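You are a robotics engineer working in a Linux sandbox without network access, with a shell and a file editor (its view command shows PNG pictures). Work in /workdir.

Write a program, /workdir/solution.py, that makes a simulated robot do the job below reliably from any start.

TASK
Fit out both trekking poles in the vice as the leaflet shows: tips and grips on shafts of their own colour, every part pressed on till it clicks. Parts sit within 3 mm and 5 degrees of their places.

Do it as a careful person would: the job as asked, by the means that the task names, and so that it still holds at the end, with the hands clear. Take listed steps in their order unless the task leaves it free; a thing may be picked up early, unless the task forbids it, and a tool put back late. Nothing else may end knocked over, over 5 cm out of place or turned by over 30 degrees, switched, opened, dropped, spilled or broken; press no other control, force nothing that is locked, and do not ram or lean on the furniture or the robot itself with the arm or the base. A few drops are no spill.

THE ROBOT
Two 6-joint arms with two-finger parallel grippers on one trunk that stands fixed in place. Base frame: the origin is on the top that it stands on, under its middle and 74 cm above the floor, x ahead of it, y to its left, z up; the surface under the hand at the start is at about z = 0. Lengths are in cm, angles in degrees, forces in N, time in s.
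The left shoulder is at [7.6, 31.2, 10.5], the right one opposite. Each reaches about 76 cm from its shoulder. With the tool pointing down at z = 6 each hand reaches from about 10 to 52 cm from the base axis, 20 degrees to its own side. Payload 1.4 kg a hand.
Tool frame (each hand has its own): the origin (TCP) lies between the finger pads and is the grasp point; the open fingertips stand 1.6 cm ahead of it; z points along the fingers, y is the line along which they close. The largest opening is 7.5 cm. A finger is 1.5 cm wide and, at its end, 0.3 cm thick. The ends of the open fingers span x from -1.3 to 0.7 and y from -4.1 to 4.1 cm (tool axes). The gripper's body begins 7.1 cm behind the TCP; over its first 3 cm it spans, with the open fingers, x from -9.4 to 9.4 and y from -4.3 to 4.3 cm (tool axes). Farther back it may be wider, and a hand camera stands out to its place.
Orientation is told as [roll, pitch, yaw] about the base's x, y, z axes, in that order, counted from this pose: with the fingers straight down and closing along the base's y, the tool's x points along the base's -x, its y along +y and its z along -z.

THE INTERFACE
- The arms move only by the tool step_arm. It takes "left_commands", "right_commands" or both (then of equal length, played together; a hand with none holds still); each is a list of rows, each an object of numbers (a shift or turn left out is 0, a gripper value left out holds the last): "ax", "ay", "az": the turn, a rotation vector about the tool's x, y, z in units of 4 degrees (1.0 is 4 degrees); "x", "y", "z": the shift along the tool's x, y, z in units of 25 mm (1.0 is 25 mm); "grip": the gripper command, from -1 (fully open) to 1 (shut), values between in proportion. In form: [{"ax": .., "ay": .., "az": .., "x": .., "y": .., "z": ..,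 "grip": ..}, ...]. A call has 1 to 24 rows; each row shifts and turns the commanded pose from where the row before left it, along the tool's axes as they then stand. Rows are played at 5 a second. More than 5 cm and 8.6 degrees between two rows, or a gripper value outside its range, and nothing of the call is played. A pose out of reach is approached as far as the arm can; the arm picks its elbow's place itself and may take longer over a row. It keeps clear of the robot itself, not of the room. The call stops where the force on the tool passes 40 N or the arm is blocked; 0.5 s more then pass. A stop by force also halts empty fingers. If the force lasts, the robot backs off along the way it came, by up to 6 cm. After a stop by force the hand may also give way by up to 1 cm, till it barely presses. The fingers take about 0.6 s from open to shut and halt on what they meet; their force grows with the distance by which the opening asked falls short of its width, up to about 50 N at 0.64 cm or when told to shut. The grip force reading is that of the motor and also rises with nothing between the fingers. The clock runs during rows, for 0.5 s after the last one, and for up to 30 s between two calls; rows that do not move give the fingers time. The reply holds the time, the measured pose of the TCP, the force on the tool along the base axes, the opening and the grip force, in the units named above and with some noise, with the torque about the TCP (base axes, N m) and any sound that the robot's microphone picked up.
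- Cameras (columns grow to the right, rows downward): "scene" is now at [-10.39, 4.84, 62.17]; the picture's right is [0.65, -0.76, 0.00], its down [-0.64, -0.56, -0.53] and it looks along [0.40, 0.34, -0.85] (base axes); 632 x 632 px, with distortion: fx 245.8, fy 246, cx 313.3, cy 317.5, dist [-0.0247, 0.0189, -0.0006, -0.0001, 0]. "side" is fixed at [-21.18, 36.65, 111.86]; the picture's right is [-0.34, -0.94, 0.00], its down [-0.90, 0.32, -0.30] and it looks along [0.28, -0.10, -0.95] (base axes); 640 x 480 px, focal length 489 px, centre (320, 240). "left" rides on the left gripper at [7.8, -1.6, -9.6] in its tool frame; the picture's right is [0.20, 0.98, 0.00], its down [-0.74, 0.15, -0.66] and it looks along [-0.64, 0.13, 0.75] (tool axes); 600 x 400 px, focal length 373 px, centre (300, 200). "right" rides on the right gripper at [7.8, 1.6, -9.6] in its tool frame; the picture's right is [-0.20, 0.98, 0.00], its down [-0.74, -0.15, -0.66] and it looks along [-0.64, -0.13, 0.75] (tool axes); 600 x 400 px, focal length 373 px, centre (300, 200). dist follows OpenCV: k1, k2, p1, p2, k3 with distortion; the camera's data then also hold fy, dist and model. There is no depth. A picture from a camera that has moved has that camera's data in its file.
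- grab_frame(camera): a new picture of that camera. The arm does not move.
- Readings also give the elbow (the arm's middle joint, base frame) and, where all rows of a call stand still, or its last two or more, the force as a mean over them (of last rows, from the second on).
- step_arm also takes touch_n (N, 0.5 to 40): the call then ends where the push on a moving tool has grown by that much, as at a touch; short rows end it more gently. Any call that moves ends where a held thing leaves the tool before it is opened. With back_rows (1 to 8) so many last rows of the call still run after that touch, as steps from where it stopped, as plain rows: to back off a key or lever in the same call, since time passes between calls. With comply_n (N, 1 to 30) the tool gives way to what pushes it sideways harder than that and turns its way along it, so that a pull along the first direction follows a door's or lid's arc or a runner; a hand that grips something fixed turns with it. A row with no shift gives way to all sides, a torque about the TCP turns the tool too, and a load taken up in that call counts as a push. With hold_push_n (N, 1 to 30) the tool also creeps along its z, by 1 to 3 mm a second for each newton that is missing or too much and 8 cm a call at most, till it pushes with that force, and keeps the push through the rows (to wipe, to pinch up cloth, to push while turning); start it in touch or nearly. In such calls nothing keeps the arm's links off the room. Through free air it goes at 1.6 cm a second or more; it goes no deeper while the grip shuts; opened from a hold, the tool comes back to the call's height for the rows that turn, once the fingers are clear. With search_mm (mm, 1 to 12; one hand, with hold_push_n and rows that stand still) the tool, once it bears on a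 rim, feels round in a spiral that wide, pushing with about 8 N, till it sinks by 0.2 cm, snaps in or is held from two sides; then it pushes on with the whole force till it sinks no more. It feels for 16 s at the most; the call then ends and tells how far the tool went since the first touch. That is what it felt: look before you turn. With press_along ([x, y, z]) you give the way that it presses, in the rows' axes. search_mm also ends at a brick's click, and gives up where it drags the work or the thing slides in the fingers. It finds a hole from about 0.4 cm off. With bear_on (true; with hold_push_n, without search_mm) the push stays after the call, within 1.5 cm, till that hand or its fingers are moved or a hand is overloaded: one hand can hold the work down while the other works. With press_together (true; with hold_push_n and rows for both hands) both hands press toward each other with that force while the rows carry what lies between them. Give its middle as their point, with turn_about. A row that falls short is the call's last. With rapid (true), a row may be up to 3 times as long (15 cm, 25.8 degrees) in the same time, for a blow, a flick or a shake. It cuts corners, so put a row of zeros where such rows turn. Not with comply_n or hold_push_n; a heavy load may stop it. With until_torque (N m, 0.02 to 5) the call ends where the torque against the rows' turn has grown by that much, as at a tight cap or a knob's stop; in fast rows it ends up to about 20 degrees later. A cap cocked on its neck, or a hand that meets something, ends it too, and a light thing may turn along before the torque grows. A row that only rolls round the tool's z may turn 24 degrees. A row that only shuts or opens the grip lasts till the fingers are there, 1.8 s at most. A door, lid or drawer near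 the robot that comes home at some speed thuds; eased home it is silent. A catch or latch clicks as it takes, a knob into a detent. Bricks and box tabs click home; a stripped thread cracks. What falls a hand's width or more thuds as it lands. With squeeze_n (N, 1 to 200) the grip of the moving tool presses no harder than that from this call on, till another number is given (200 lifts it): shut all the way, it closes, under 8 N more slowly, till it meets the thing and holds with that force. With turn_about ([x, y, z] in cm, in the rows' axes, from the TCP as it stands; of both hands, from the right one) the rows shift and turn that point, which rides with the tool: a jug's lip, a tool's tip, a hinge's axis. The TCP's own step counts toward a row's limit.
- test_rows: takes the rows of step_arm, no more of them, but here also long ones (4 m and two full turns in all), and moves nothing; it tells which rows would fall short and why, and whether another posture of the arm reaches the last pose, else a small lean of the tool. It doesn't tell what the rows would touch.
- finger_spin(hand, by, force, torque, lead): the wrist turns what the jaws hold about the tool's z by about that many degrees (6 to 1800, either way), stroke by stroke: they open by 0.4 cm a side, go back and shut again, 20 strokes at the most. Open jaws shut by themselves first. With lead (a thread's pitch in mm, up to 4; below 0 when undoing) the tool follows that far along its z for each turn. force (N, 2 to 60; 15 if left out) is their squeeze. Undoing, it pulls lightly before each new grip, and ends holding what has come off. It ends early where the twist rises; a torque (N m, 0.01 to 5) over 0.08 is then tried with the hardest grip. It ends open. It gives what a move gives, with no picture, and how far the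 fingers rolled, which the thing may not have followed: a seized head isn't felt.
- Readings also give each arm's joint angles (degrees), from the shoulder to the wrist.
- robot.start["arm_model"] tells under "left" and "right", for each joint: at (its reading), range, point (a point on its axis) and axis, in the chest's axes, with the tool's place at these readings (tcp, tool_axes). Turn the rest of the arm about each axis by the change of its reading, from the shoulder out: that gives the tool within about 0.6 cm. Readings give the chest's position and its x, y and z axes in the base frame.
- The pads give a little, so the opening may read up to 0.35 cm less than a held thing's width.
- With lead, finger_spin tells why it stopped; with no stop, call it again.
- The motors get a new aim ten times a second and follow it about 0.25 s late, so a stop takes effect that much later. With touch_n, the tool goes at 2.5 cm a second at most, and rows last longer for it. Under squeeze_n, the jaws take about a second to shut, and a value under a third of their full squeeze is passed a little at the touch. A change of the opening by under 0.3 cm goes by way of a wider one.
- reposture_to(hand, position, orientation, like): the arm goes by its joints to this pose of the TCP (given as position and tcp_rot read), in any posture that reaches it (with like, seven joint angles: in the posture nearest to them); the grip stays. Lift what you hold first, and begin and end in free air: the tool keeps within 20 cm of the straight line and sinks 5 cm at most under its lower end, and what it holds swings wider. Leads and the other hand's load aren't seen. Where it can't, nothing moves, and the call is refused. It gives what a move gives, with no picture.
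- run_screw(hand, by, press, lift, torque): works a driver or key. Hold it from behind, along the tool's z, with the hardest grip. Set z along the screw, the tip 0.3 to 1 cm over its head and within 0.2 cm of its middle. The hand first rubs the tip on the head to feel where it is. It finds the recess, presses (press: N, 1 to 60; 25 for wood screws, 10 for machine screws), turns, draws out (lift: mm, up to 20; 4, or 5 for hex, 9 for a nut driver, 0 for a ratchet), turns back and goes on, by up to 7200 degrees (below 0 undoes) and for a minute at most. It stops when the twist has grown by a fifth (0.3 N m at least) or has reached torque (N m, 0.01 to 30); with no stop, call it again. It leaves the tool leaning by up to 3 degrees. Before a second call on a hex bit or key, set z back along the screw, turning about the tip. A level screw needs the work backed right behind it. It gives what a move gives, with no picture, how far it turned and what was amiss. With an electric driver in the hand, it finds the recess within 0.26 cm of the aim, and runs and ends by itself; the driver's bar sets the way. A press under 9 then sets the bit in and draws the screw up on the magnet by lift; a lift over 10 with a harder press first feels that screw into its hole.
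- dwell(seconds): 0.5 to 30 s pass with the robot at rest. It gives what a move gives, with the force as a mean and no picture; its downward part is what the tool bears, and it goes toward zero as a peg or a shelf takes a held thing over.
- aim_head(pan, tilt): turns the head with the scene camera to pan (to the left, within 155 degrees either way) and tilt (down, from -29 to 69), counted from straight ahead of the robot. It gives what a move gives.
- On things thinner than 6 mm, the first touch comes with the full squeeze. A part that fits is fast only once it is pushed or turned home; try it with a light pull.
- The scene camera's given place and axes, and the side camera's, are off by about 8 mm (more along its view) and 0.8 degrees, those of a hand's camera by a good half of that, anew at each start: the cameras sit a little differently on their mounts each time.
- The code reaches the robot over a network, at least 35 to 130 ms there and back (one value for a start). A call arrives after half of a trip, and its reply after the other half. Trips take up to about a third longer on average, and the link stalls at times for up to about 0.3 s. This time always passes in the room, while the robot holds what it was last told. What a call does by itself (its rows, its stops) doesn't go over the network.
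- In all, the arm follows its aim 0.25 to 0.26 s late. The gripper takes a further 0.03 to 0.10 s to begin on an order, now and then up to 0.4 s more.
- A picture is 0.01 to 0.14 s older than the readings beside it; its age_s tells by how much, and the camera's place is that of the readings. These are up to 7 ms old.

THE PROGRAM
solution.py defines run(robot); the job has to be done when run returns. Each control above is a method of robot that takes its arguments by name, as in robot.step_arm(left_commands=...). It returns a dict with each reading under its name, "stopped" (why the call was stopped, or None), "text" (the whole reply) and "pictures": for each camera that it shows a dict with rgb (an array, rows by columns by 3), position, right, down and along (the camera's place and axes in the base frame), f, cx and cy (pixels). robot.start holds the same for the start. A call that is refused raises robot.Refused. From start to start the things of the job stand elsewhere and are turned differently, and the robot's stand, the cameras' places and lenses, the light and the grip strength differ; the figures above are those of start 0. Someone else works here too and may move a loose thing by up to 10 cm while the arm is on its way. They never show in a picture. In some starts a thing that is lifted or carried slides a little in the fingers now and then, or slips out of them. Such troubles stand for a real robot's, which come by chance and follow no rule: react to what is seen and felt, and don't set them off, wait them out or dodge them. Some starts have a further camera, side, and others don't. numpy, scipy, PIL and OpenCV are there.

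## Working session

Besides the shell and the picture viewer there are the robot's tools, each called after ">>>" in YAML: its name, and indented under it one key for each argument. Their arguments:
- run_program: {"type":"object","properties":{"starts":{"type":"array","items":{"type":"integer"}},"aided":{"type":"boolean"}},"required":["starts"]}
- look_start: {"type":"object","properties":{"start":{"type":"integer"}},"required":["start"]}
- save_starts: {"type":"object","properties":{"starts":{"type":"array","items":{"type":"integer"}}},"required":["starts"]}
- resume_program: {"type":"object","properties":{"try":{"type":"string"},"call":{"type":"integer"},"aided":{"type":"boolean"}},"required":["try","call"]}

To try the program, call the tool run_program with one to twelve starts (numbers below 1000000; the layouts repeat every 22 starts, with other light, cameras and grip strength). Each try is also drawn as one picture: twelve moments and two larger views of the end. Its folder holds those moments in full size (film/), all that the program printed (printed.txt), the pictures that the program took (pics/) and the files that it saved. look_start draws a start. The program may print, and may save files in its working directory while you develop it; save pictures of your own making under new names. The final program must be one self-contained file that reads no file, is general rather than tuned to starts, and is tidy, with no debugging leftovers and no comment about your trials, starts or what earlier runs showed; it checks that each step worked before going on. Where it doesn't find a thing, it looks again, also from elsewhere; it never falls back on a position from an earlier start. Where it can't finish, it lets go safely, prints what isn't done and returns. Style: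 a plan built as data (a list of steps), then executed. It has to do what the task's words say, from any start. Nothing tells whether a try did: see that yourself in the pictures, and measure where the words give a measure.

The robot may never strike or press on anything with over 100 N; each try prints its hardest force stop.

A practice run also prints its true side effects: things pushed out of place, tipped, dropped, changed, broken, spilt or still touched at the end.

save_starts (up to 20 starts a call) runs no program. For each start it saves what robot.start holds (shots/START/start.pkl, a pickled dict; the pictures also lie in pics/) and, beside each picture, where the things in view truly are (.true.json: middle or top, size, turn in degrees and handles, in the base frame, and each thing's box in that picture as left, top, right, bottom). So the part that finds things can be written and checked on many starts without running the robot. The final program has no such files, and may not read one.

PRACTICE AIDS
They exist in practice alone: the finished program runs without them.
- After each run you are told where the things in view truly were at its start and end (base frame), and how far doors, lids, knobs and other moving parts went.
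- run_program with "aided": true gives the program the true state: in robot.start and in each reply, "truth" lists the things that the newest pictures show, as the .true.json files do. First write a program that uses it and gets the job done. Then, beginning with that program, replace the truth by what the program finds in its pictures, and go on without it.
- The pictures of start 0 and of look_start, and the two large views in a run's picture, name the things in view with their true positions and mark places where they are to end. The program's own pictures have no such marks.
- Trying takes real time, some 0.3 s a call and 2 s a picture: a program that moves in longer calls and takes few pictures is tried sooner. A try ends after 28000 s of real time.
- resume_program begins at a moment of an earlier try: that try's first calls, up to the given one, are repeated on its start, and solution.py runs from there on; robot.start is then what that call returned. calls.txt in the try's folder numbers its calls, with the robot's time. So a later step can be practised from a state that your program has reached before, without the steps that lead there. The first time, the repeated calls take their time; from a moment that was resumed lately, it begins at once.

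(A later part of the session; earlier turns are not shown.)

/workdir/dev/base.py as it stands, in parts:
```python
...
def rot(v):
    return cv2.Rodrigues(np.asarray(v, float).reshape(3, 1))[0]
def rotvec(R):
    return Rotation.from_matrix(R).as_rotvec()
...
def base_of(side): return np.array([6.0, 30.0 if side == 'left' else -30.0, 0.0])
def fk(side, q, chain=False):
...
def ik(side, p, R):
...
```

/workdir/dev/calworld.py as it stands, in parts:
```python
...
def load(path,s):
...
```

View /workdir/dev/m0.png

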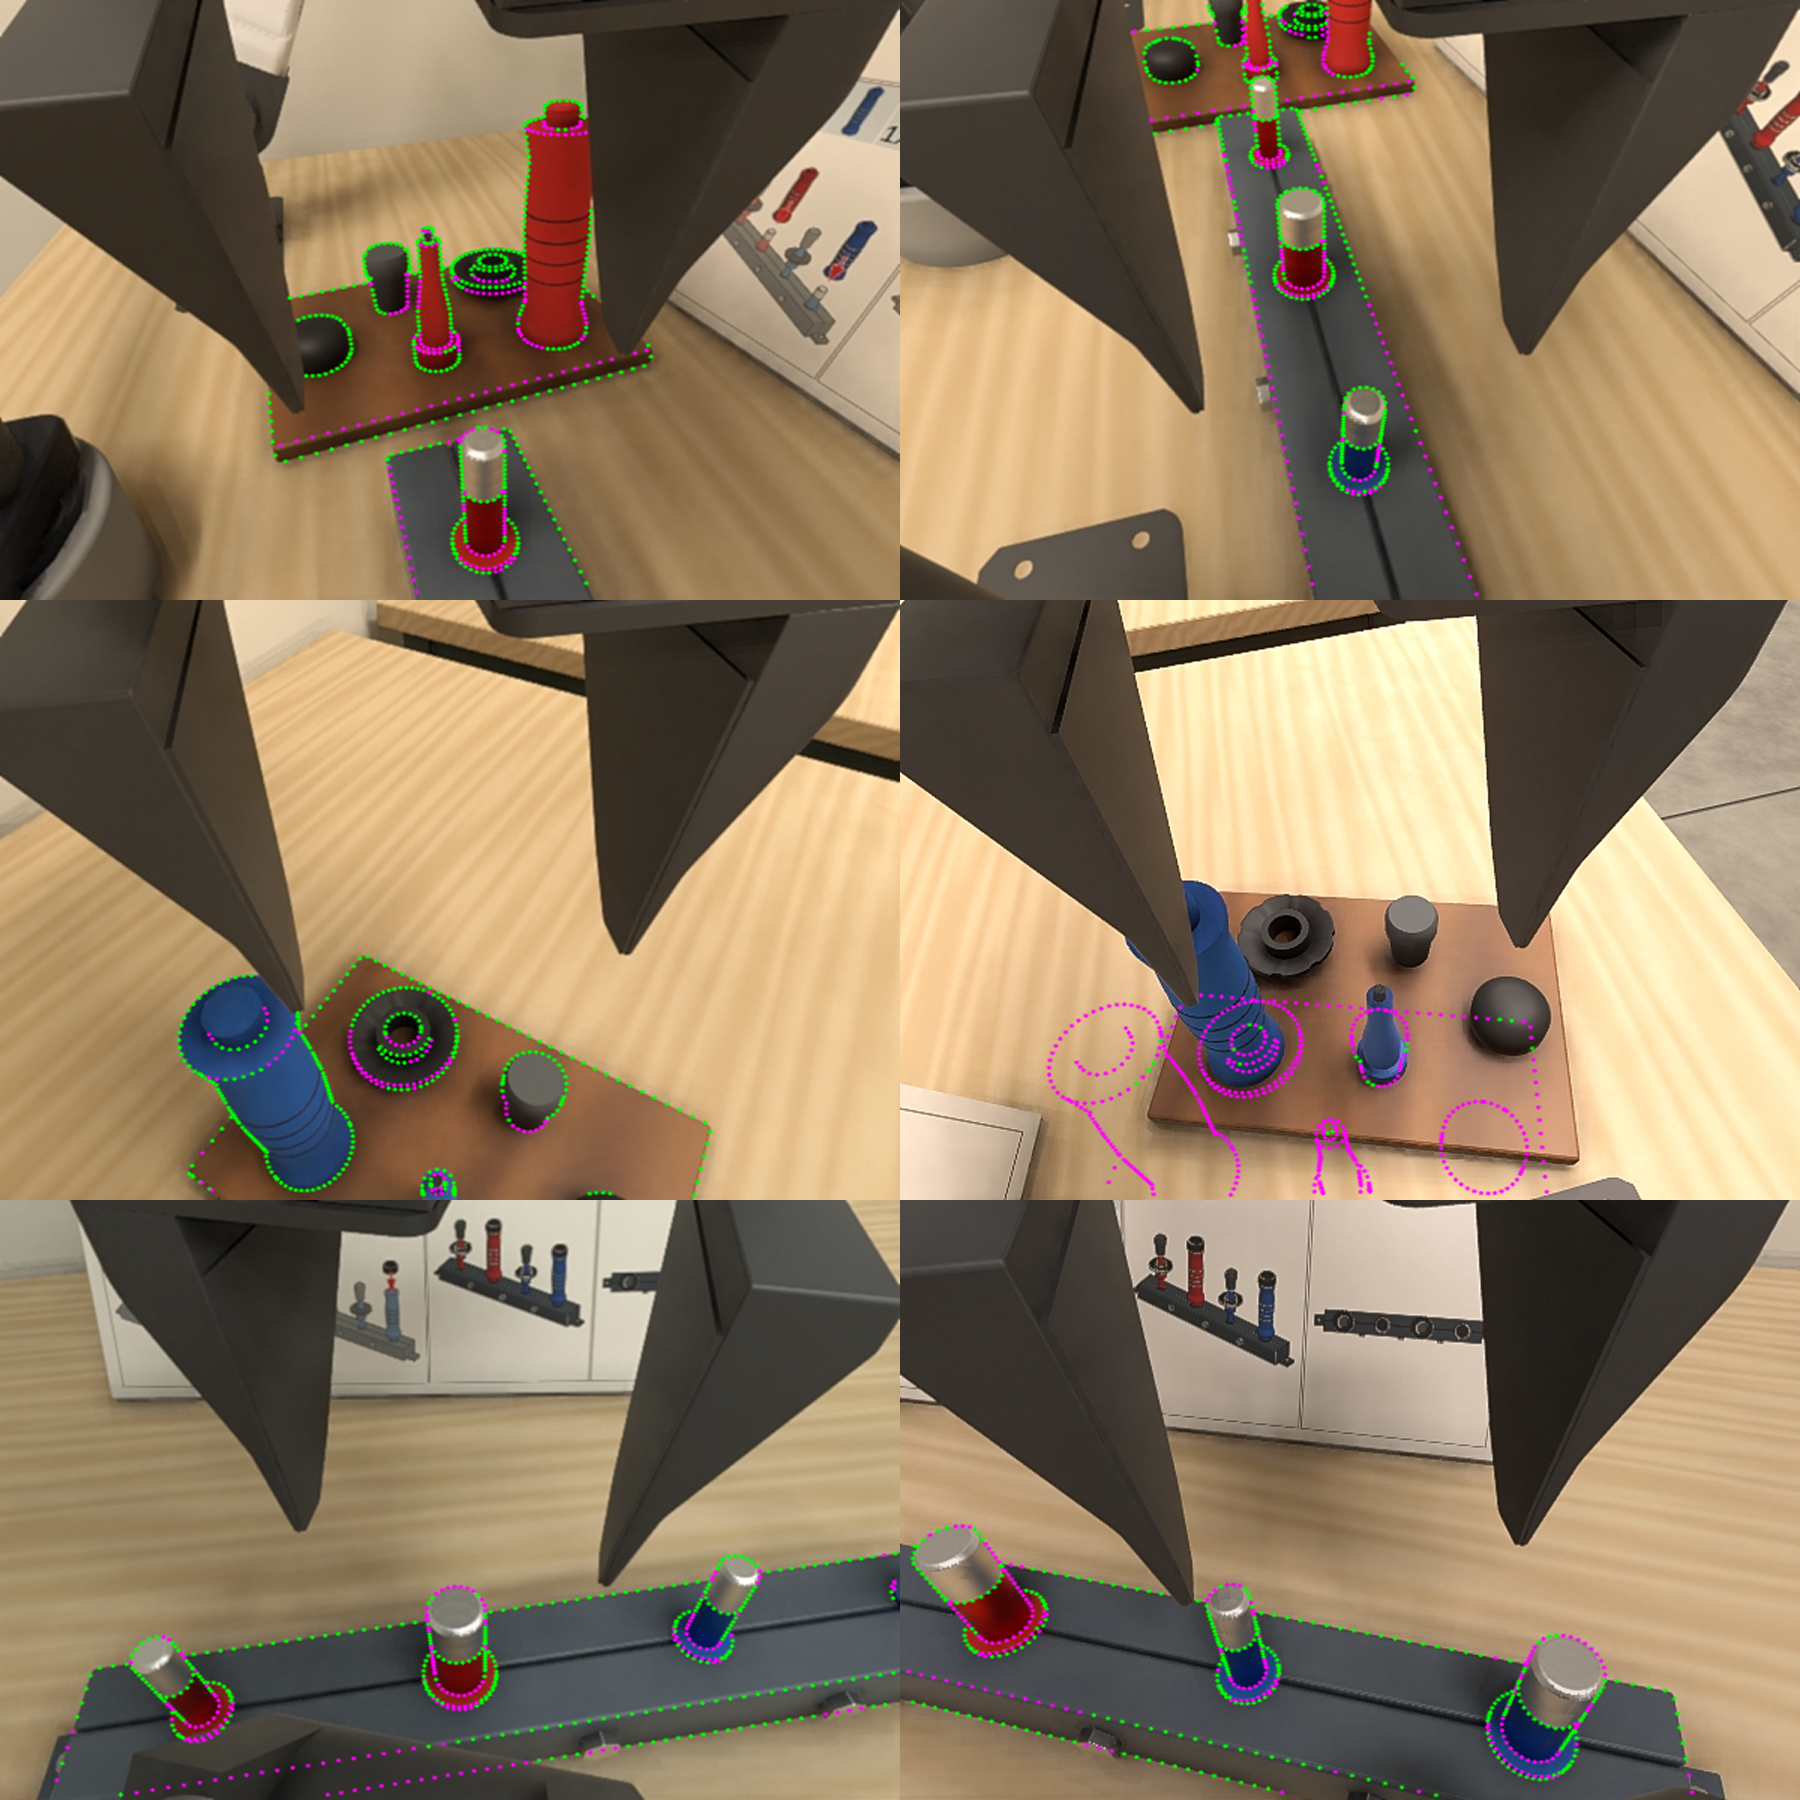

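```bash
cd /workdir; cat > dev/errs.py <<'E'
exec(open('dev/calworld.py').read().split("if __name__")[0])
W,runs=pickle.load(open(sys.argv[1],'rb'))
np.set_printoptions(precision=2,suppress=True,linewidth=200,formatter={'float':lambda x:f'{x:6.2f}'})
for ri in eval(sys.argv[2]):
    run=runs[ri]; print(run['name'])
    for f in run['frames']:
        if f['ok']<.5: continue
        q=np.array(f['r'][f['h']+'_joint angles'])[[0,1,3,4,5,6]]
        dq=ik(f['h'],f['p'],f['R'])-ik(f['h'],f['p0'],f['R0'])
        print(f['h'][0],' '.join(f'{a:4.0f}' for a in q),'dp',f['p']-f['p0'],'dq',dq)
E
python3 dev/errs.py dev/cal1.pkl "[0,2,3]"
```

```text
runs/005_start1
r  -59    2   92   85   90  -59 dp [ -0.06   0.16  -0.35] dq [ -0.49   0.54   0.23  -0.13  -0.48   2.68]
r  -45   -1   87   84   90    0 dp [ -0.09  -0.06  -0.04] dq [ -0.87   0.40  -0.29   0.42  -0.22   2.81]
r  -43    6   88   86   90    2 dp [  0.02  -0.12  -0.08] dq [ -0.65   0.39  -0.21   0.09   0.04   2.89]
r  -37    4   90   86   90  -37 dp [ -0.11   0.09  -0.02] dq [ -0.39   0.26  -0.17   0.19   0.04   2.97]
r  -33   -2   97   86   90  -78 dp [ -0.35   0.03  -0.03] dq [ -0.39   0.12  -0.01   0.18   0.17   3.01]
r  -49    3   92   86   90   41 dp [  0.09  -0.19  -0.13] dq [ -0.44   0.47  -0.14   0.16   0.05   2.71]
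r  -53   -3   97   86   90   77 dp [ -0.06  -0.30  -0.17] dq [ -0.50   0.43  -0.02   0.19   0.18   2.60]
r   52   -8   98   80   90   -2 dp [ -0.23  -0.09  -0.14] dq [  1.05  -0.23   0.54   0.02   2.05   3.95]
r   60   -6  111   75   90    0 dp [  0.02  -0.17  -0.19] dq [  0.66  -0.16   0.60  -0.27   2.23   4.05]
r   70   12   93   75   90    0 dp [ -0.04  -0.06  -0.37] dq [  0.86   0.44   0.43  -0.21   2.45   3.98]
r   69   -6  111   56   83  -20 dp [ -0.08  -0.37  -0.36] dq [  0.83   0.21   0.48   0.19   2.49   3.61]
r   63  -16  118   68   85  -27 dp [ -0.03  -0.36  -0.21] dq [  0.78   0.05   0.51   0.00   2.35   3.99]
r   53  -25  125   80   90  -37 dp [ -0.11  -0.24  -0.07] dq [  1.23  -0.15   0.49  -0.17   2.06   4.38]
r   42  -22  123   78   90   -3 dp [ -0.02  -0.10  -0.02] dq [  0.96  -0.06   0.13   0.07   2.05   4.08]
r   -2  -29  127   82   90   -2 dp [  0.02  -0.11  -0.00] dq [ -0.45  -0.24   0.07  -0.15   0.89   2.97]
r    9  -32  128   83   90  -30 dp [ -0.09  -0.11   0.01] dq [  0.04  -0.18   0.13  -0.17   1.17   3.50]
r    1  -32  129   83   90  -10 dp [ -0.03  -0.05  -0.01] dq [ -0.14  -0.22   0.11  -0.13   0.89   3.03]
r    0  -14  109   85   90    0 dp [  0.04   0.01   0.02] dq [  0.21  -0.13   0.01  -0.10   1.06   3.43]
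r  -32   -8  102   86   90   -1 dp [ -0.04  -0.08  -0.02] dq [ -0.70   0.03   0.02  -0.04   0.25   2.83]
l   48   -8   94   79   90   -2 dp [  0.32   0.56  -0.16] dq [ -0.33   1.18  -0.74   1.52   0.20  -5.39]
l   56   -2   96   86   90    1 dp [  0.42   0.50  -0.04] dq [ -0.31   1.05  -0.60   1.23   0.36  -5.31]
l   65   -5   96   74   89   -4 dp [  0.46   0.58  -0.24] dq [ -0.31   1.16  -0.62   1.72   0.35  -5.52]
l   74    8   92   59   89   -1 dp [  0.54   0.64  -0.49] dq [ -0.20   1.23  -0.66   1.96   0.51  -5.63]
l   77   18   87   45   88   -3 dp [  0.91   0.69  -0.83] dq [ -0.58   1.41  -0.80   2.15   0.51  -5.96]
l   79   30   74   36   90   -1 dp [  0.92   0.69  -1.11] dq [ -0.59   1.40  -0.91   2.40   0.09  -6.10]
l   80   35   67   28   90    0 dp [  0.93   0.60  -1.38] dq [ -0.61   1.42  -0.86   2.35  -0.21  -6.15]
runs/006_start7
r  -65  -17  108   83   95   23 dp [  1.70   2.35  -0.43] dq [  4.83   3.67  -0.64   4.92  -2.52   6.36]
r  -66  -14  107   84   87  -17 dp [  1.74   2.35  -0.31] dq [  4.55   3.63  -0.67   4.28  -2.87   6.08]
r  -68  -19  112   79   91    7 dp [  1.82   2.54  -0.51] dq [  5.36   3.57  -0.43   4.80  -2.28   6.71]
r  -11  -25  125   81   91   -4 dp [  0.19   0.67   0.07] dq [ -0.18   5.82  -2.28   2.48  -2.26   0.94]
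r   -9  -31  128   80   93    7 dp [  0.01   0.55  -0.11] dq [ -0.90   5.75  -1.58   1.93  -2.33   0.46]
r    2  -33  129   79   94   -0 dp [ -0.10   0.13  -0.17] dq [ -2.38   5.65  -1.43   1.69  -2.15  -1.05]
r   -1  -29  125   83   89   -0 dp [  0.02   0.17   0.05] dq [ -1.84   5.41  -1.76   2.12  -1.88  -0.65]
r   10  -25  125   81   92   -0 dp [ -0.04  -0.32   0.08] dq [ -3.34   5.16  -1.99   2.42  -1.75  -2.15]
r   16  -25  126   80   93   -4 dp [ -0.03  -0.59   0.11] dq [ -3.99   5.15  -2.03   2.55  -1.48  -2.88]
r   20  -23  124   81   94    3 dp [  0.03  -0.77   0.13] dq [ -4.53   4.84  -1.98   2.63  -1.43  -3.21]
r   22  -28  124   81   92    5 dp [ -0.11  -0.99  -0.07] dq [ -5.40   4.47  -1.30   2.58  -1.70  -4.09]
r   26  -24  121   84   87  -10 dp [  0.09  -1.14   0.15] dq [ -5.47   4.66  -1.74   3.28  -1.06  -4.09]
r   31  -24  122   81   87  -10 dp [  0.04  -1.34   0.05] dq [ -5.67   4.33  -1.48   3.50  -1.19  -4.57]
r   39  -26  125   77   92    0 dp [  0.09  -1.70  -0.11] dq [ -6.60   3.81  -1.00   3.29  -1.47  -5.47]
r   47  -25  125   76   93   -4 dp [  0.27  -2.05  -0.11] dq [ -7.04   3.25  -0.77   3.59  -1.20  -5.68]
r   48  -16  115   82   91    4 dp [  0.46  -2.02   0.16] dq [ -6.09   2.96  -1.14   4.08  -0.53  -4.73]
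r   53  -16  116   75   94   12 dp [  0.48  -2.30  -0.08] dq [ -6.04   2.61  -0.79   4.27  -1.00  -4.92]
r   57   -8  112   73   87   -9 dp [  0.74  -2.47  -0.12] dq [ -5.61   2.77  -0.99   5.14  -0.65  -4.18]
r   63   -4  108   69   89    2 dp [  0.91  -2.73  -0.17] dq [ -5.28   2.21  -0.83   5.61  -0.94  -4.07]
r   65   -2   98   66   80  -23 dp [  0.97  -2.90  -0.82] dq [ -4.91   1.97  -0.62   6.51  -1.67  -3.46]
r   74   18   74   78   96   18 dp [  1.42  -2.96  -0.60] dq [ -3.96   1.20   0.11   5.55  -0.86  -2.44]
r   70    3   92   69   88  -18 dp [  1.05  -2.99  -0.81] dq [ -4.42   1.45   0.01   5.94  -1.34  -3.19]
r   70    0   96   59   93    6 dp [  1.12  -2.97  -1.24] dq [ -4.43   1.26   0.22   5.57  -1.85  -2.88]
r   65  -13  108   58   93    0 dp [  0.84  -2.85  -1.28] dq [ -5.49   1.49   0.24   5.19  -2.77  -4.04]
runs/006_start8
l  -93  -17  108   82   90   11 dp [  0.98  -1.02  -0.32] dq [  1.54   0.92   0.52   2.26  -1.51   0.65]
l  -77  -17  110   80   91   -6 dp [  0.78  -1.02  -0.26] dq [  1.68   1.15   0.07   2.10  -1.51   0.82]
l  -85  -17  108   82   86   -3 dp [  0.85  -1.02  -0.33] dq [  1.68   1.07   0.40   2.06  -1.33   0.70]
l  -77  -14  107   83   86   -9 dp [  0.73  -0.94  -0.22] dq [  1.48   1.14   0.14   1.84  -1.52   0.67]
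l  -88  -12  107   84   92   -2 dp [  1.00  -0.90  -0.28] dq [  1.51   1.06   0.39   2.00  -1.88   0.54]
l  -86  -12  107   84   86  -17 dp [  0.85  -0.89  -0.25] dq [  1.30   0.98   0.41   1.78  -1.69   0.60]
l  -78  -17  110   80   87    9 dp [  0.73  -0.99  -0.26] dq [  1.45   1.28   0.10   2.03  -1.50   0.73]
l  -78  -17  110   81   89   10 dp [  0.70  -0.97  -0.27] dq [  1.26   1.27   0.10   2.01  -1.65   0.68]
l  -82  -16  109   81   92   -7 dp [  0.90  -1.03  -0.29] dq [  1.70   1.03   0.23   2.17  -1.65   0.83]
l  -15  -27  122   83   88   -6 dp [  0.01  -0.34   0.04] dq [  0.34   1.53  -0.60   0.90  -0.97  -0.29]
l   -9  -26  122   82   90   -1 dp [ -0.04  -0.28   0.05] dq [  0.20   1.51  -0.66   0.95  -0.94  -0.53]
l    0  -26  127   80   93   -1 dp [ -0.02  -0.08   0.12] dq [ -0.43   1.78  -0.88   0.96  -0.83  -1.10]
l    4  -24  122   82   91   -6 dp [ -0.03   0.00   0.05] dq [ -0.44   1.61  -0.73   0.92  -0.56  -0.96]
l   11  -25  122   84   92   -5 dp [  0.02   0.08   0.07] dq [ -0.73   1.60  -0.75   0.85  -0.58  -1.38]
l   13  -27  122   84   90   -3 dp [  0.02   0.21   0.07] dq [ -1.02   1.73  -0.74   0.93  -0.36  -1.65]
l   21  -31  127   81   93    2 dp [  0.00   0.28   0.00] dq [ -1.28   1.82  -0.58   0.81  -0.46  -2.12]
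l   24  -27  124   82   91   -3 dp [  0.04   0.36   0.02] dq [ -1.12   1.49  -0.52   0.86  -0.02  -1.87]
l   26  -22  121   84   89   -4 dp [  0.16   0.36   0.09] dq [ -1.14   1.53  -0.76   0.92   0.05  -1.89]
l   34  -21  124   80   92    2 dp [  0.15   0.43   0.11] dq [ -1.24   1.62  -0.80   1.12   0.05  -2.11]
l   33  -24  123   78   86   -4 dp [  0.06   0.59  -0.07] dq [ -1.39   1.55  -0.47   1.28   0.12  -2.16]
l   40  -20  119   82   88    0 dp [  0.19   0.56   0.05] dq [ -1.54   1.35  -0.59   1.24   0.09  -2.33]
l   47  -22  122   72   89   -4 dp [  0.16   0.78  -0.12] dq [ -1.46   1.09  -0.26   1.43   0.26  -2.24]
l   52  -16  116   73   90    1 dp [  0.25   0.85  -0.10] dq [ -1.60   1.12  -0.39   1.68   0.10  -2.47]
l   55  -20  119   67   88    4 dp [  0.34   1.06  -0.27] dq [ -1.95   1.06  -0.22   1.90   0.07  -2.76]
l   64   -3  107   74   91    1 dp [  0.49   0.88  -0.13] dq [ -1.44   1.01  -0.26   1.69   0.41  -2.19]
l   69   17   76   83   94   14 dp [  0.46   0.97  -0.21] dq [ -0.94   1.00  -0.46   2.26   0.42  -1.94]
l   63   -1   95   71   96   21 dp [  0.44   1.08  -0.38] dq [ -1.49   0.83  -0.11   1.91  -0.11  -2.65]
l   65  -11  106   60  100   14 dp [  0.43   1.10  -0.58] dq [ -1.64   0.67   0.18   1.73  -0.43  -2.61]
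l   74  -16  113   54   93   10 dp [  0.59   1.10  -0.79] dq [ -1.48   0.74   0.37   1.93  -0.08  -2.63]
l   68   -2   97   68   92   -5 dp [  0.44   1.08  -0.44] dq [ -1.17   0.72   0.10   2.01   0.22  -2.18]
l   64   13   81   72   95   21 dp [  0.41   1.05  -0.37] dq [ -1.06   0.94  -0.43   2.20   0.12  -2.35]
```

```bash
cd /workdir; cat > dev/errfit.py <<'E'
exec(open('dev/calworld.py').read().split("if __name__")[0])
from scipy.optimize import least_squares
W,runs=pickle.load(open(sys.argv[1],'rb'))
np.set_printoptions(precision=2,suppress=True,linewidth=200,formatter={'float':lambda x:f'{x:6.2f}'})
def grav(h,q):
    p,R,(p1,p2,p3,p4),Rs=fk(h,q,True); u=Rs[0][:,0]
    m=[(1.0,(p1+p2)/2),(1.0,(p2+p3)/2),(0.8,p4),(0.7,p4+R[:,2]*8)]
    return np.array([sum(w*(c-j)@u for w,c in m[k:]) for k,j in ((0,p1),(1,p2),(2,p3))])/100*9.81
def model(h,q,x):
    q=q+x[:6]; q[1:4]+=x[9:12]*grav(h,q)
    q=q+x[18:24]*(q-[0,0,100,80,90,0])/100
    p,R=fk(h,q); Q=rot(np.radians([x[12],x[13],0])); b=base_of(h)
    return b+Q@(p-b)+x[6:9]+R@x[14:17],Q@R
for name,free in (('offsets+shift',list(range(9))),('+sag',list(range(12))),('+tilt',list(range(14))),('sag+tcp',list(range(12))+[14,15,16]),('sag+gain',list(range(12))+list(range(18,24)))):
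  print(name)
  for run in runs:
    for h in ('left','right'):
        F=[f for f in run['frames'] if f['h']==h and f['ok']>.55]
        if len(F)<10: continue
        Q=[ik(h,f['p0'],f['R0']) for f in F]
        def res(y):
            x=np.zeros(24); x[free]=y; o=[]
            for f,q in zip(F,Q):
                p,R=model(h,q,x); o.append(np.r_[(f['p']-p)/.05,np.degrees(rotvec(f['R']@R.T))/.2])
            return np.r_[np.ravel(o),y/3]
        r=least_squares(res,np.zeros(len(free)),loss='soft_l1'); e=r.fun[:6*len(F)].reshape(-1,6)*[.05,.05,.05,.2,.2,.2]
        print('  ',h[0],r.x,'rms',np.sqrt((e**2).mean(0)))
E
python3 dev/errfit.py dev/cal1.pkl
```

```text
offsets+shift
   r [  0.08   0.14   0.04   0.15   0.88   3.36   0.04  -0.08  -0.04] rms [  0.07   0.07   0.12   0.65   0.83   0.16]
   l [  0.45   1.32  -3.44   2.60   1.08   0.03  -0.21  -0.05  -1.25] rms [  0.04   0.07   0.09   0.26   1.38   0.24]
   r [ -0.15   0.19  -3.51   9.51  -1.63   1.17   2.59  -0.44  -2.06] rms [  0.10   0.09   0.07   0.93   0.35   0.16]
   l [ -0.12   0.62  -2.19   4.37  -0.58  -0.92   0.93   0.06  -1.02] rms [  0.05   0.08   0.09   0.50   0.97   0.14]
   r [  0.18   0.79  -3.48   4.01   0.08  -2.49   0.29   0.03  -1.37] rms [  0.05   0.06   0.06   0.20   0.85   0.11]
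+sag
   r [ -0.00  -0.55  -4.22  -0.03   0.91   3.27   0.04  -0.02  -0.00   0.14   0.88   0.16] rms [  0.07   0.05   0.08   0.65   0.76   0.16]
   l [  0.54  -0.11  -1.50  -0.15   1.30   0.09  -0.20  -0.10  -0.15   0.21   0.21   0.60] rms [  0.05   0.04   0.12   0.47   1.15   0.25]
   r [ -0.28  -0.66   0.62   5.97  -1.54   1.02   2.57  -0.34  -0.34   0.13   0.01   1.48] rms [  0.07   0.05   0.08   0.74   0.38   0.16]
   l [ -0.11  -0.06  -0.69   2.19  -0.44  -0.91   0.93   0.01  -0.11   0.07   0.17   0.97] rms [  0.04   0.05   0.11   0.59   0.83   0.14]
   r [  0.28  -0.17  -0.71   1.62   0.26  -2.40   0.30   0.08  -0.38   0.13  -0.03   0.82] rms [  0.04   0.03   0.08   0.28   0.74   0.11]
+tilt
   r [  0.25   0.82   0.44   0.08   1.03   3.53   0.40  -0.04  -0.06   0.02  -0.03   0.68   0.08  -1.46] rms [  0.05   0.05   0.04   0.12   0.13   0.16]
   l [  0.31   0.88  -0.69  -0.06   0.91  -0.09   0.19  -0.07  -0.20   0.05   0.08   0.29   0.02  -1.47] rms [  0.04   0.03   0.02   0.09   0.13   0.23]
   r [ -0.17   0.11   0.22   6.23  -1.44   1.15   2.84  -0.17  -0.44   0.13   0.08   1.21   0.69  -0.92] rms [  0.07   0.04   0.04   0.15   0.17   0.15]
   l [ -0.12   0.53  -0.45   2.27  -0.51  -0.90   1.24  -0.04  -0.14   0.04   0.14   0.76  -0.19  -1.14] rms [  0.04   0.04   0.03   0.15   0.13   0.14]
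   r [  0.12   0.36  -0.09   1.23   0.02  -2.53   0.53   0.07  -0.19   0.02  -0.04   0.62  -0.03  -0.86] rms [  0.04   0.03   0.02   0.11   0.10   0.10]
sag+tcp
   r [  0.03  -0.71  -4.92   0.30   0.88   3.30   0.05  -0.05   0.15   0.16   0.98   0.36  -0.08  -0.01   0.29] rms [  0.07   0.04   0.08   0.59   0.81   0.16]
   l [  0.55   0.13  -0.64  -0.38   1.33   0.10  -0.20  -0.11  -0.14   0.20   0.04   0.79   0.10  -0.00  -0.06] rms [  0.05   0.04   0.12   0.49   1.14   0.25]
   r [ -0.19  -1.18   0.65   5.50  -1.58   1.12   2.56  -0.31  -0.46   0.18   0.18   1.04  -0.15  -0.07  -0.40] rms [  0.06   0.06   0.09   0.71   0.43   0.16]
   l [ -0.23  -0.04  -0.86   2.41  -0.39  -1.05   0.93   0.02  -0.32   0.07   0.15   0.88  -0.00  -0.07  -0.11] rms [  0.04   0.05   0.11   0.62   0.82   0.15]
   r [  0.24  -0.08  -0.15   1.41   0.29  -2.44   0.30   0.09  -0.41   0.13  -0.11   0.80   0.04   0.02  -0.12] rms [  0.04   0.03   0.08   0.28   0.74   0.11]
sag+gain
   r [  0.06  -1.79  -3.30  -0.39   0.97   3.32   0.07  -0.04   0.12   0.40   0.76   0.66   0.25  -2.99  -0.01   1.19  -8.23  -0.28] rms [  0.06   0.05   0.08   0.60   0.73   0.16]
   l [  0.52   0.52  -0.66  -1.35   1.27   0.08  -0.16  -0.09   0.40   0.05   0.33   0.90   0.22   2.11  -0.50   1.69  -2.20  -0.62] rms [  0.04   0.03   0.12   0.44   1.13   0.17]
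   r [ -0.43  -0.82   2.32   4.71  -1.55   0.93   2.58  -0.31   0.23   0.12  -0.02   1.62   0.26  -0.28  -0.75   1.07  -2.01  -0.38] rms [  0.06   0.05   0.08   0.70   0.38   0.19]
   l [ -0.04   0.82   0.68  -0.22  -0.36  -0.87   0.89  -0.01   0.94  -0.16   0.43   1.77  -0.11   2.66  -0.83   3.64   0.35  -1.37] rms [  0.04   0.05   0.10   0.55   0.80   0.12]
   r [  0.27   0.66   0.53  -0.56   0.28  -2.43   0.30   0.10   0.61  -0.10   0.23   1.28   0.03   2.68  -0.68   2.27  -0.96  -0.26] rms [  0.04   0.03   0.07   0.25   0.73   0.10]
```

```bash
cd /workdir; ls; ls dev runs; cat dev/base.py; cat dev/xlib.py
```

```text
dev
pics
runs
shots
solution.py
start0
dev:
base.py
bundle.py
cal0.pkl
cal1.pkl
calfinger.py
calworld.py
coarse.py
crop.py
errfit.py
errs.py
finger.pkl
kin_check.py
layouts.pkl
look0.py
m0.png
m1.png
shapes0.py
sheet.py
show.py
t_coarse.py
tab.py
tones.py
tri.py
vis.py
x1.py
x2.py
xlib.py

runs:
002_start1
004_start1
005_start1
006_start16
006_start2
006_start7
006_start8
import math
import numpy as np
import cv2
from scipy.spatial.transform import Rotation

DOWN = np.diag([-1.0, 1.0, -1.0])
UP = np.array([0.0, 0.0, 1.0])
def rot(v):
    return cv2.Rodrigues(np.asarray(v, float).reshape(3, 1))[0]
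def rotvec(R):
    return Rotation.from_matrix(R).as_rotvec()
def rz(a):
    c, s = math.cos(math.radians(a)), math.sin(math.radians(a))
    return np.array([[c, -s, 0], [s, c, 0], [0, 0, 1.0]])
def ry(a):
    c, s = math.cos(math.radians(a)), math.sin(math.radians(a))
    return np.array([[c, 0, s], [0, 1.0, 0], [-s, 0, c]])
def rx(a):
    c, s = math.cos(math.radians(a)), math.sin(math.radians(a))
    return np.array([[1.0, 0, 0], [0, c, -s], [0, s, c]])
def from_rpy(a):
    return rz(a[2]) @ ry(a[1]) @ rx(a[0]) @ DOWN
def to_rpy(R):
    return Rotation.from_matrix(R @ DOWN.T).as_euler('xyz', degrees=True)
def tool(yaw, lean=0.0, roll=0.0):
    return rz(yaw) @ ry(-lean) @ rx(roll) @ DOWN
def wrap(a): return (a + 180.0) % 360.0 - 180.0

LIM = np.array([[-148, 173], [-88, 118], [2, 175], [-88, 88], [2, 178], [-118, 118]], float)
WRIST = np.array([4.4, 0.0, 16.63])
FORE = math.hypot(24.5, 6.0); FORE_A = math.degrees(math.atan2(6.0, 24.5))
def base_of(side): return np.array([6.0, 30.0 if side == 'left' else -30.0, 0.0])
def fk(side, q, chain=False):
    s = -1 if side == 'left' else 1
    R1 = rz(s * q[0]); p1 = base_of(side) + R1 @ [2.0, 0, 10.5]
    R2 = R1 @ ry(q[1]); p2 = p1 + R2 @ [0, 0, 26.4]
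    R3 = R2 @ ry(q[2] - 90); p3 = p2 + R3 @ [24.5, 0, 6.0]
    R4 = R3 @ ry(q[3] - 90); p4 = p3 + R4 @ [0, 0, -7.4]
    R5 = R4 @ rx(-s * (q[4] - 90))
    R = R5 @ rz(-s * q[5]) @ DOWN
    p = p4 + R @ WRIST
    if chain: return p, R, (p1, p2, p3, p4), (R1, R2, R3, R4, R5)
    return p, R
def ik(side, p, R):
    s = -1 if side == 'left' else 1
    w = p - R @ WRIST - base_of(side)
    a = math.degrees(math.atan2(w[1], w[0]))
    M = rz(-a) @ R @ DOWN
    phi = math.degrees(math.atan2(M[0, 2], M[2, 2]))
    al = math.degrees(math.asin(np.clip(-M[1, 2], -1, 1)))
    be = math.degrees(math.atan2(M[1, 0], M[1, 1]))
    r = math.hypot(w[0], w[1]) - 2.0 + 7.4 * math.sin(math.radians(phi))
    h = w[2] - 10.5 + 7.4 * math.cos(math.radians(phi))
    d = math.hypot(r, h)
    c = (26.4 ** 2 + d * d - FORE ** 2) / (2 * 26.4 * d)
    if abs(c) > 1: return None
    q2 = math.degrees(math.atan2(r, h) - math.acos(c))
    er, eh = r - 26.4 * math.sin(math.radians(q2)), h - 26.4 * math.cos(math.radians(q2))
    q23 = math.degrees(math.atan2(er, eh)) + FORE_A
    return np.array([s * a, q2, q23 - q2, phi + 180 - q23, 90 - s * al, -s * be])
def margin(q):
    return -99 if q is None else float(min((q - LIM[:, 0]).min(), (LIM[:, 1] - q).min()))

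class Cam:
    def __init__(self, pic):
        self.p = np.array(pic['position'], float)
        R = np.array([pic['right'], pic['down'], pic['along']], float).T
        u, _, vt = np.linalg.svd(R); self.R = u @ vt
        self.fx = pic['f']; self.fy = pic.get('fy', pic['f']); self.cx = pic['cx']; self.cy = pic['cy']
        self.dist = np.array(pic.get('dist', np.zeros(5)), float)
        self.K = np.array([[self.fx, 0, self.cx], [0, self.fy, self.cy], [0, 0, 1]])
    def project(self, P):
        X = (np.asarray(P, float) - self.p) @ self.R
        x, y = X[..., 0] / X[..., 2], X[..., 1] / X[..., 2]
        k1, k2, p1, p2, k3 = self.dist
        r2 = x * x + y * y; g = 1 + r2 * (k1 + r2 * (k2 + r2 * k3))
        x, y = x * g + 2 * p1 * x * y + p2 * (r2 + 2 * x * x), y * g + p1 * (r2 + 2 * y * y) + 2 * p2 * x * y
        return np.stack([self.fx * x + self.cx, self.fy * y + self.cy], -1)
    def ray(self, uv):
        n = cv2.undistortPoints(np.asarray(uv, float).reshape(-1, 1, 2), self.K, self.dist).reshape(-1, 2)
        return np.c_[n, np.ones(len(n))] @ self.R.T
    def on_plane(self, uv, z):
        d = self.ray(uv)
        return self.p + d * ((z - self.p[2]) / d[:, 2])[:, None]

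import pickle, time
np.set_printoptions(precision=2, suppress=True, linewidth=200)
class Rig:
    def __init__(self, robot):
        self.robot = robot; self.r = robot.start; self.log = []; self.truth = robot.start.get('truth')
    def keep(self, r):
        self.r = r
        return r
    def pose(self, side):
        return np.array(self.r[side + '_position'], float), from_rpy(self.r[side + '_tcp_rot'])
    def q(self, side):
        return np.array(self.r[side + '_joint angles'], float)[[0, 1, 3, 4, 5, 6]]
    def rows(self, poses):
        out = []
        for (p0, R0), (p1, R1) in zip(poses[:-1], poses[1:]):
            d = R0.T @ (p1 - p0) / 2.5; a = np.degrees(rotvec(R0.T @ R1)) / 4
            out.append(dict(x=float(d[0]), y=float(d[1]), z=float(d[2]), ax=float(a[0]), ay=float(a[1]), az=float(a[2])))
        return out
    def play(self, side, rows, **kw):
        for i in range(0, len(rows), 24):
            r = self.keep(self.robot.step_arm(**{side + '_commands': rows[i:i + 24]}, **kw))
            if r['stopped']:
                print('STOP', r['stopped']); break
        return r
    def line(self, side, p, R=None, step=2.0, turn=6.0, grip=None, **kw):
        p0, R0 = self.pose(side)
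        R = R0 if R is None else R
        v = rotvec(R0.T @ R); p = np.asarray(p, float)
        n = max(1, math.ceil(np.linalg.norm(p - p0) / step), math.ceil(np.degrees(np.linalg.norm(v)) / turn))
        rows = self.rows([(p0 + (p - p0) * t, R0 @ rot(v * t)) for t in np.linspace(0, 1, n + 1)])
        if grip is not None:
            for w in rows: w['grip'] = grip
        return self.play(side, rows, **kw)
    def joint(self, side, p, R, fix=1):
        q1 = ik(side, np.asarray(p, float), R)
        if margin(q1) < 1:
            print('unreachable', side, p, to_rpy(R), q1); return False
        q0 = ik(side, *self.pose(side))
        for n in range(1, 200):
            rows = self.rows([fk(side, q0 + (q1 - q0) * t) for t in np.linspace(0, 1, n + 1)])
            if all(math.hypot(w['x'], w['y'], w['z']) < 1.3 and math.hypot(w['ax'], w['ay'], w['az']) < 1.8 for w in rows): break
        t = self.robot.test_rows(**{side + '_commands': rows[:24]})
        if 'short' in t['text']: print('test:', t['text'])
        self.play(side, rows)
        pp, RR = self.pose(side)
        print('arrived', side, np.asarray(p), 'err', pp - p, np.degrees(rotvec(RR @ R.T)), 'q', self.q(side), 'F', self.r[side + '_force'])
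        for i in range(fix): self.line(side, p, R)
        return True
    def grip(self, side, g, **kw):
        return self.play(side, [{'grip': g}], **kw)
    def snap(self, cam, tag=''):
        r = self.robot.grab_frame(camera=cam)
        self.log.append(dict(cam=cam, tag=tag, pic=r['pictures'][cam], truth=r.get('truth'), r={k: v for k, v in self.r.items() if k not in ('pictures', 'text', 'truth')}))
        return r['pictures'][cam]
    def save(self):
        pickle.dump(self.log, open('log.pkl', 'wb'))
    def thing(self, name, near=None, truth=None):
        c = [t for t in (truth or self.truth) if t['name'] == name]
        if near is not None: c.sort(key=lambda t: np.linalg.norm(np.array(t['centre'][:2]) - near[:2]))
        return c[0] if c else None
```

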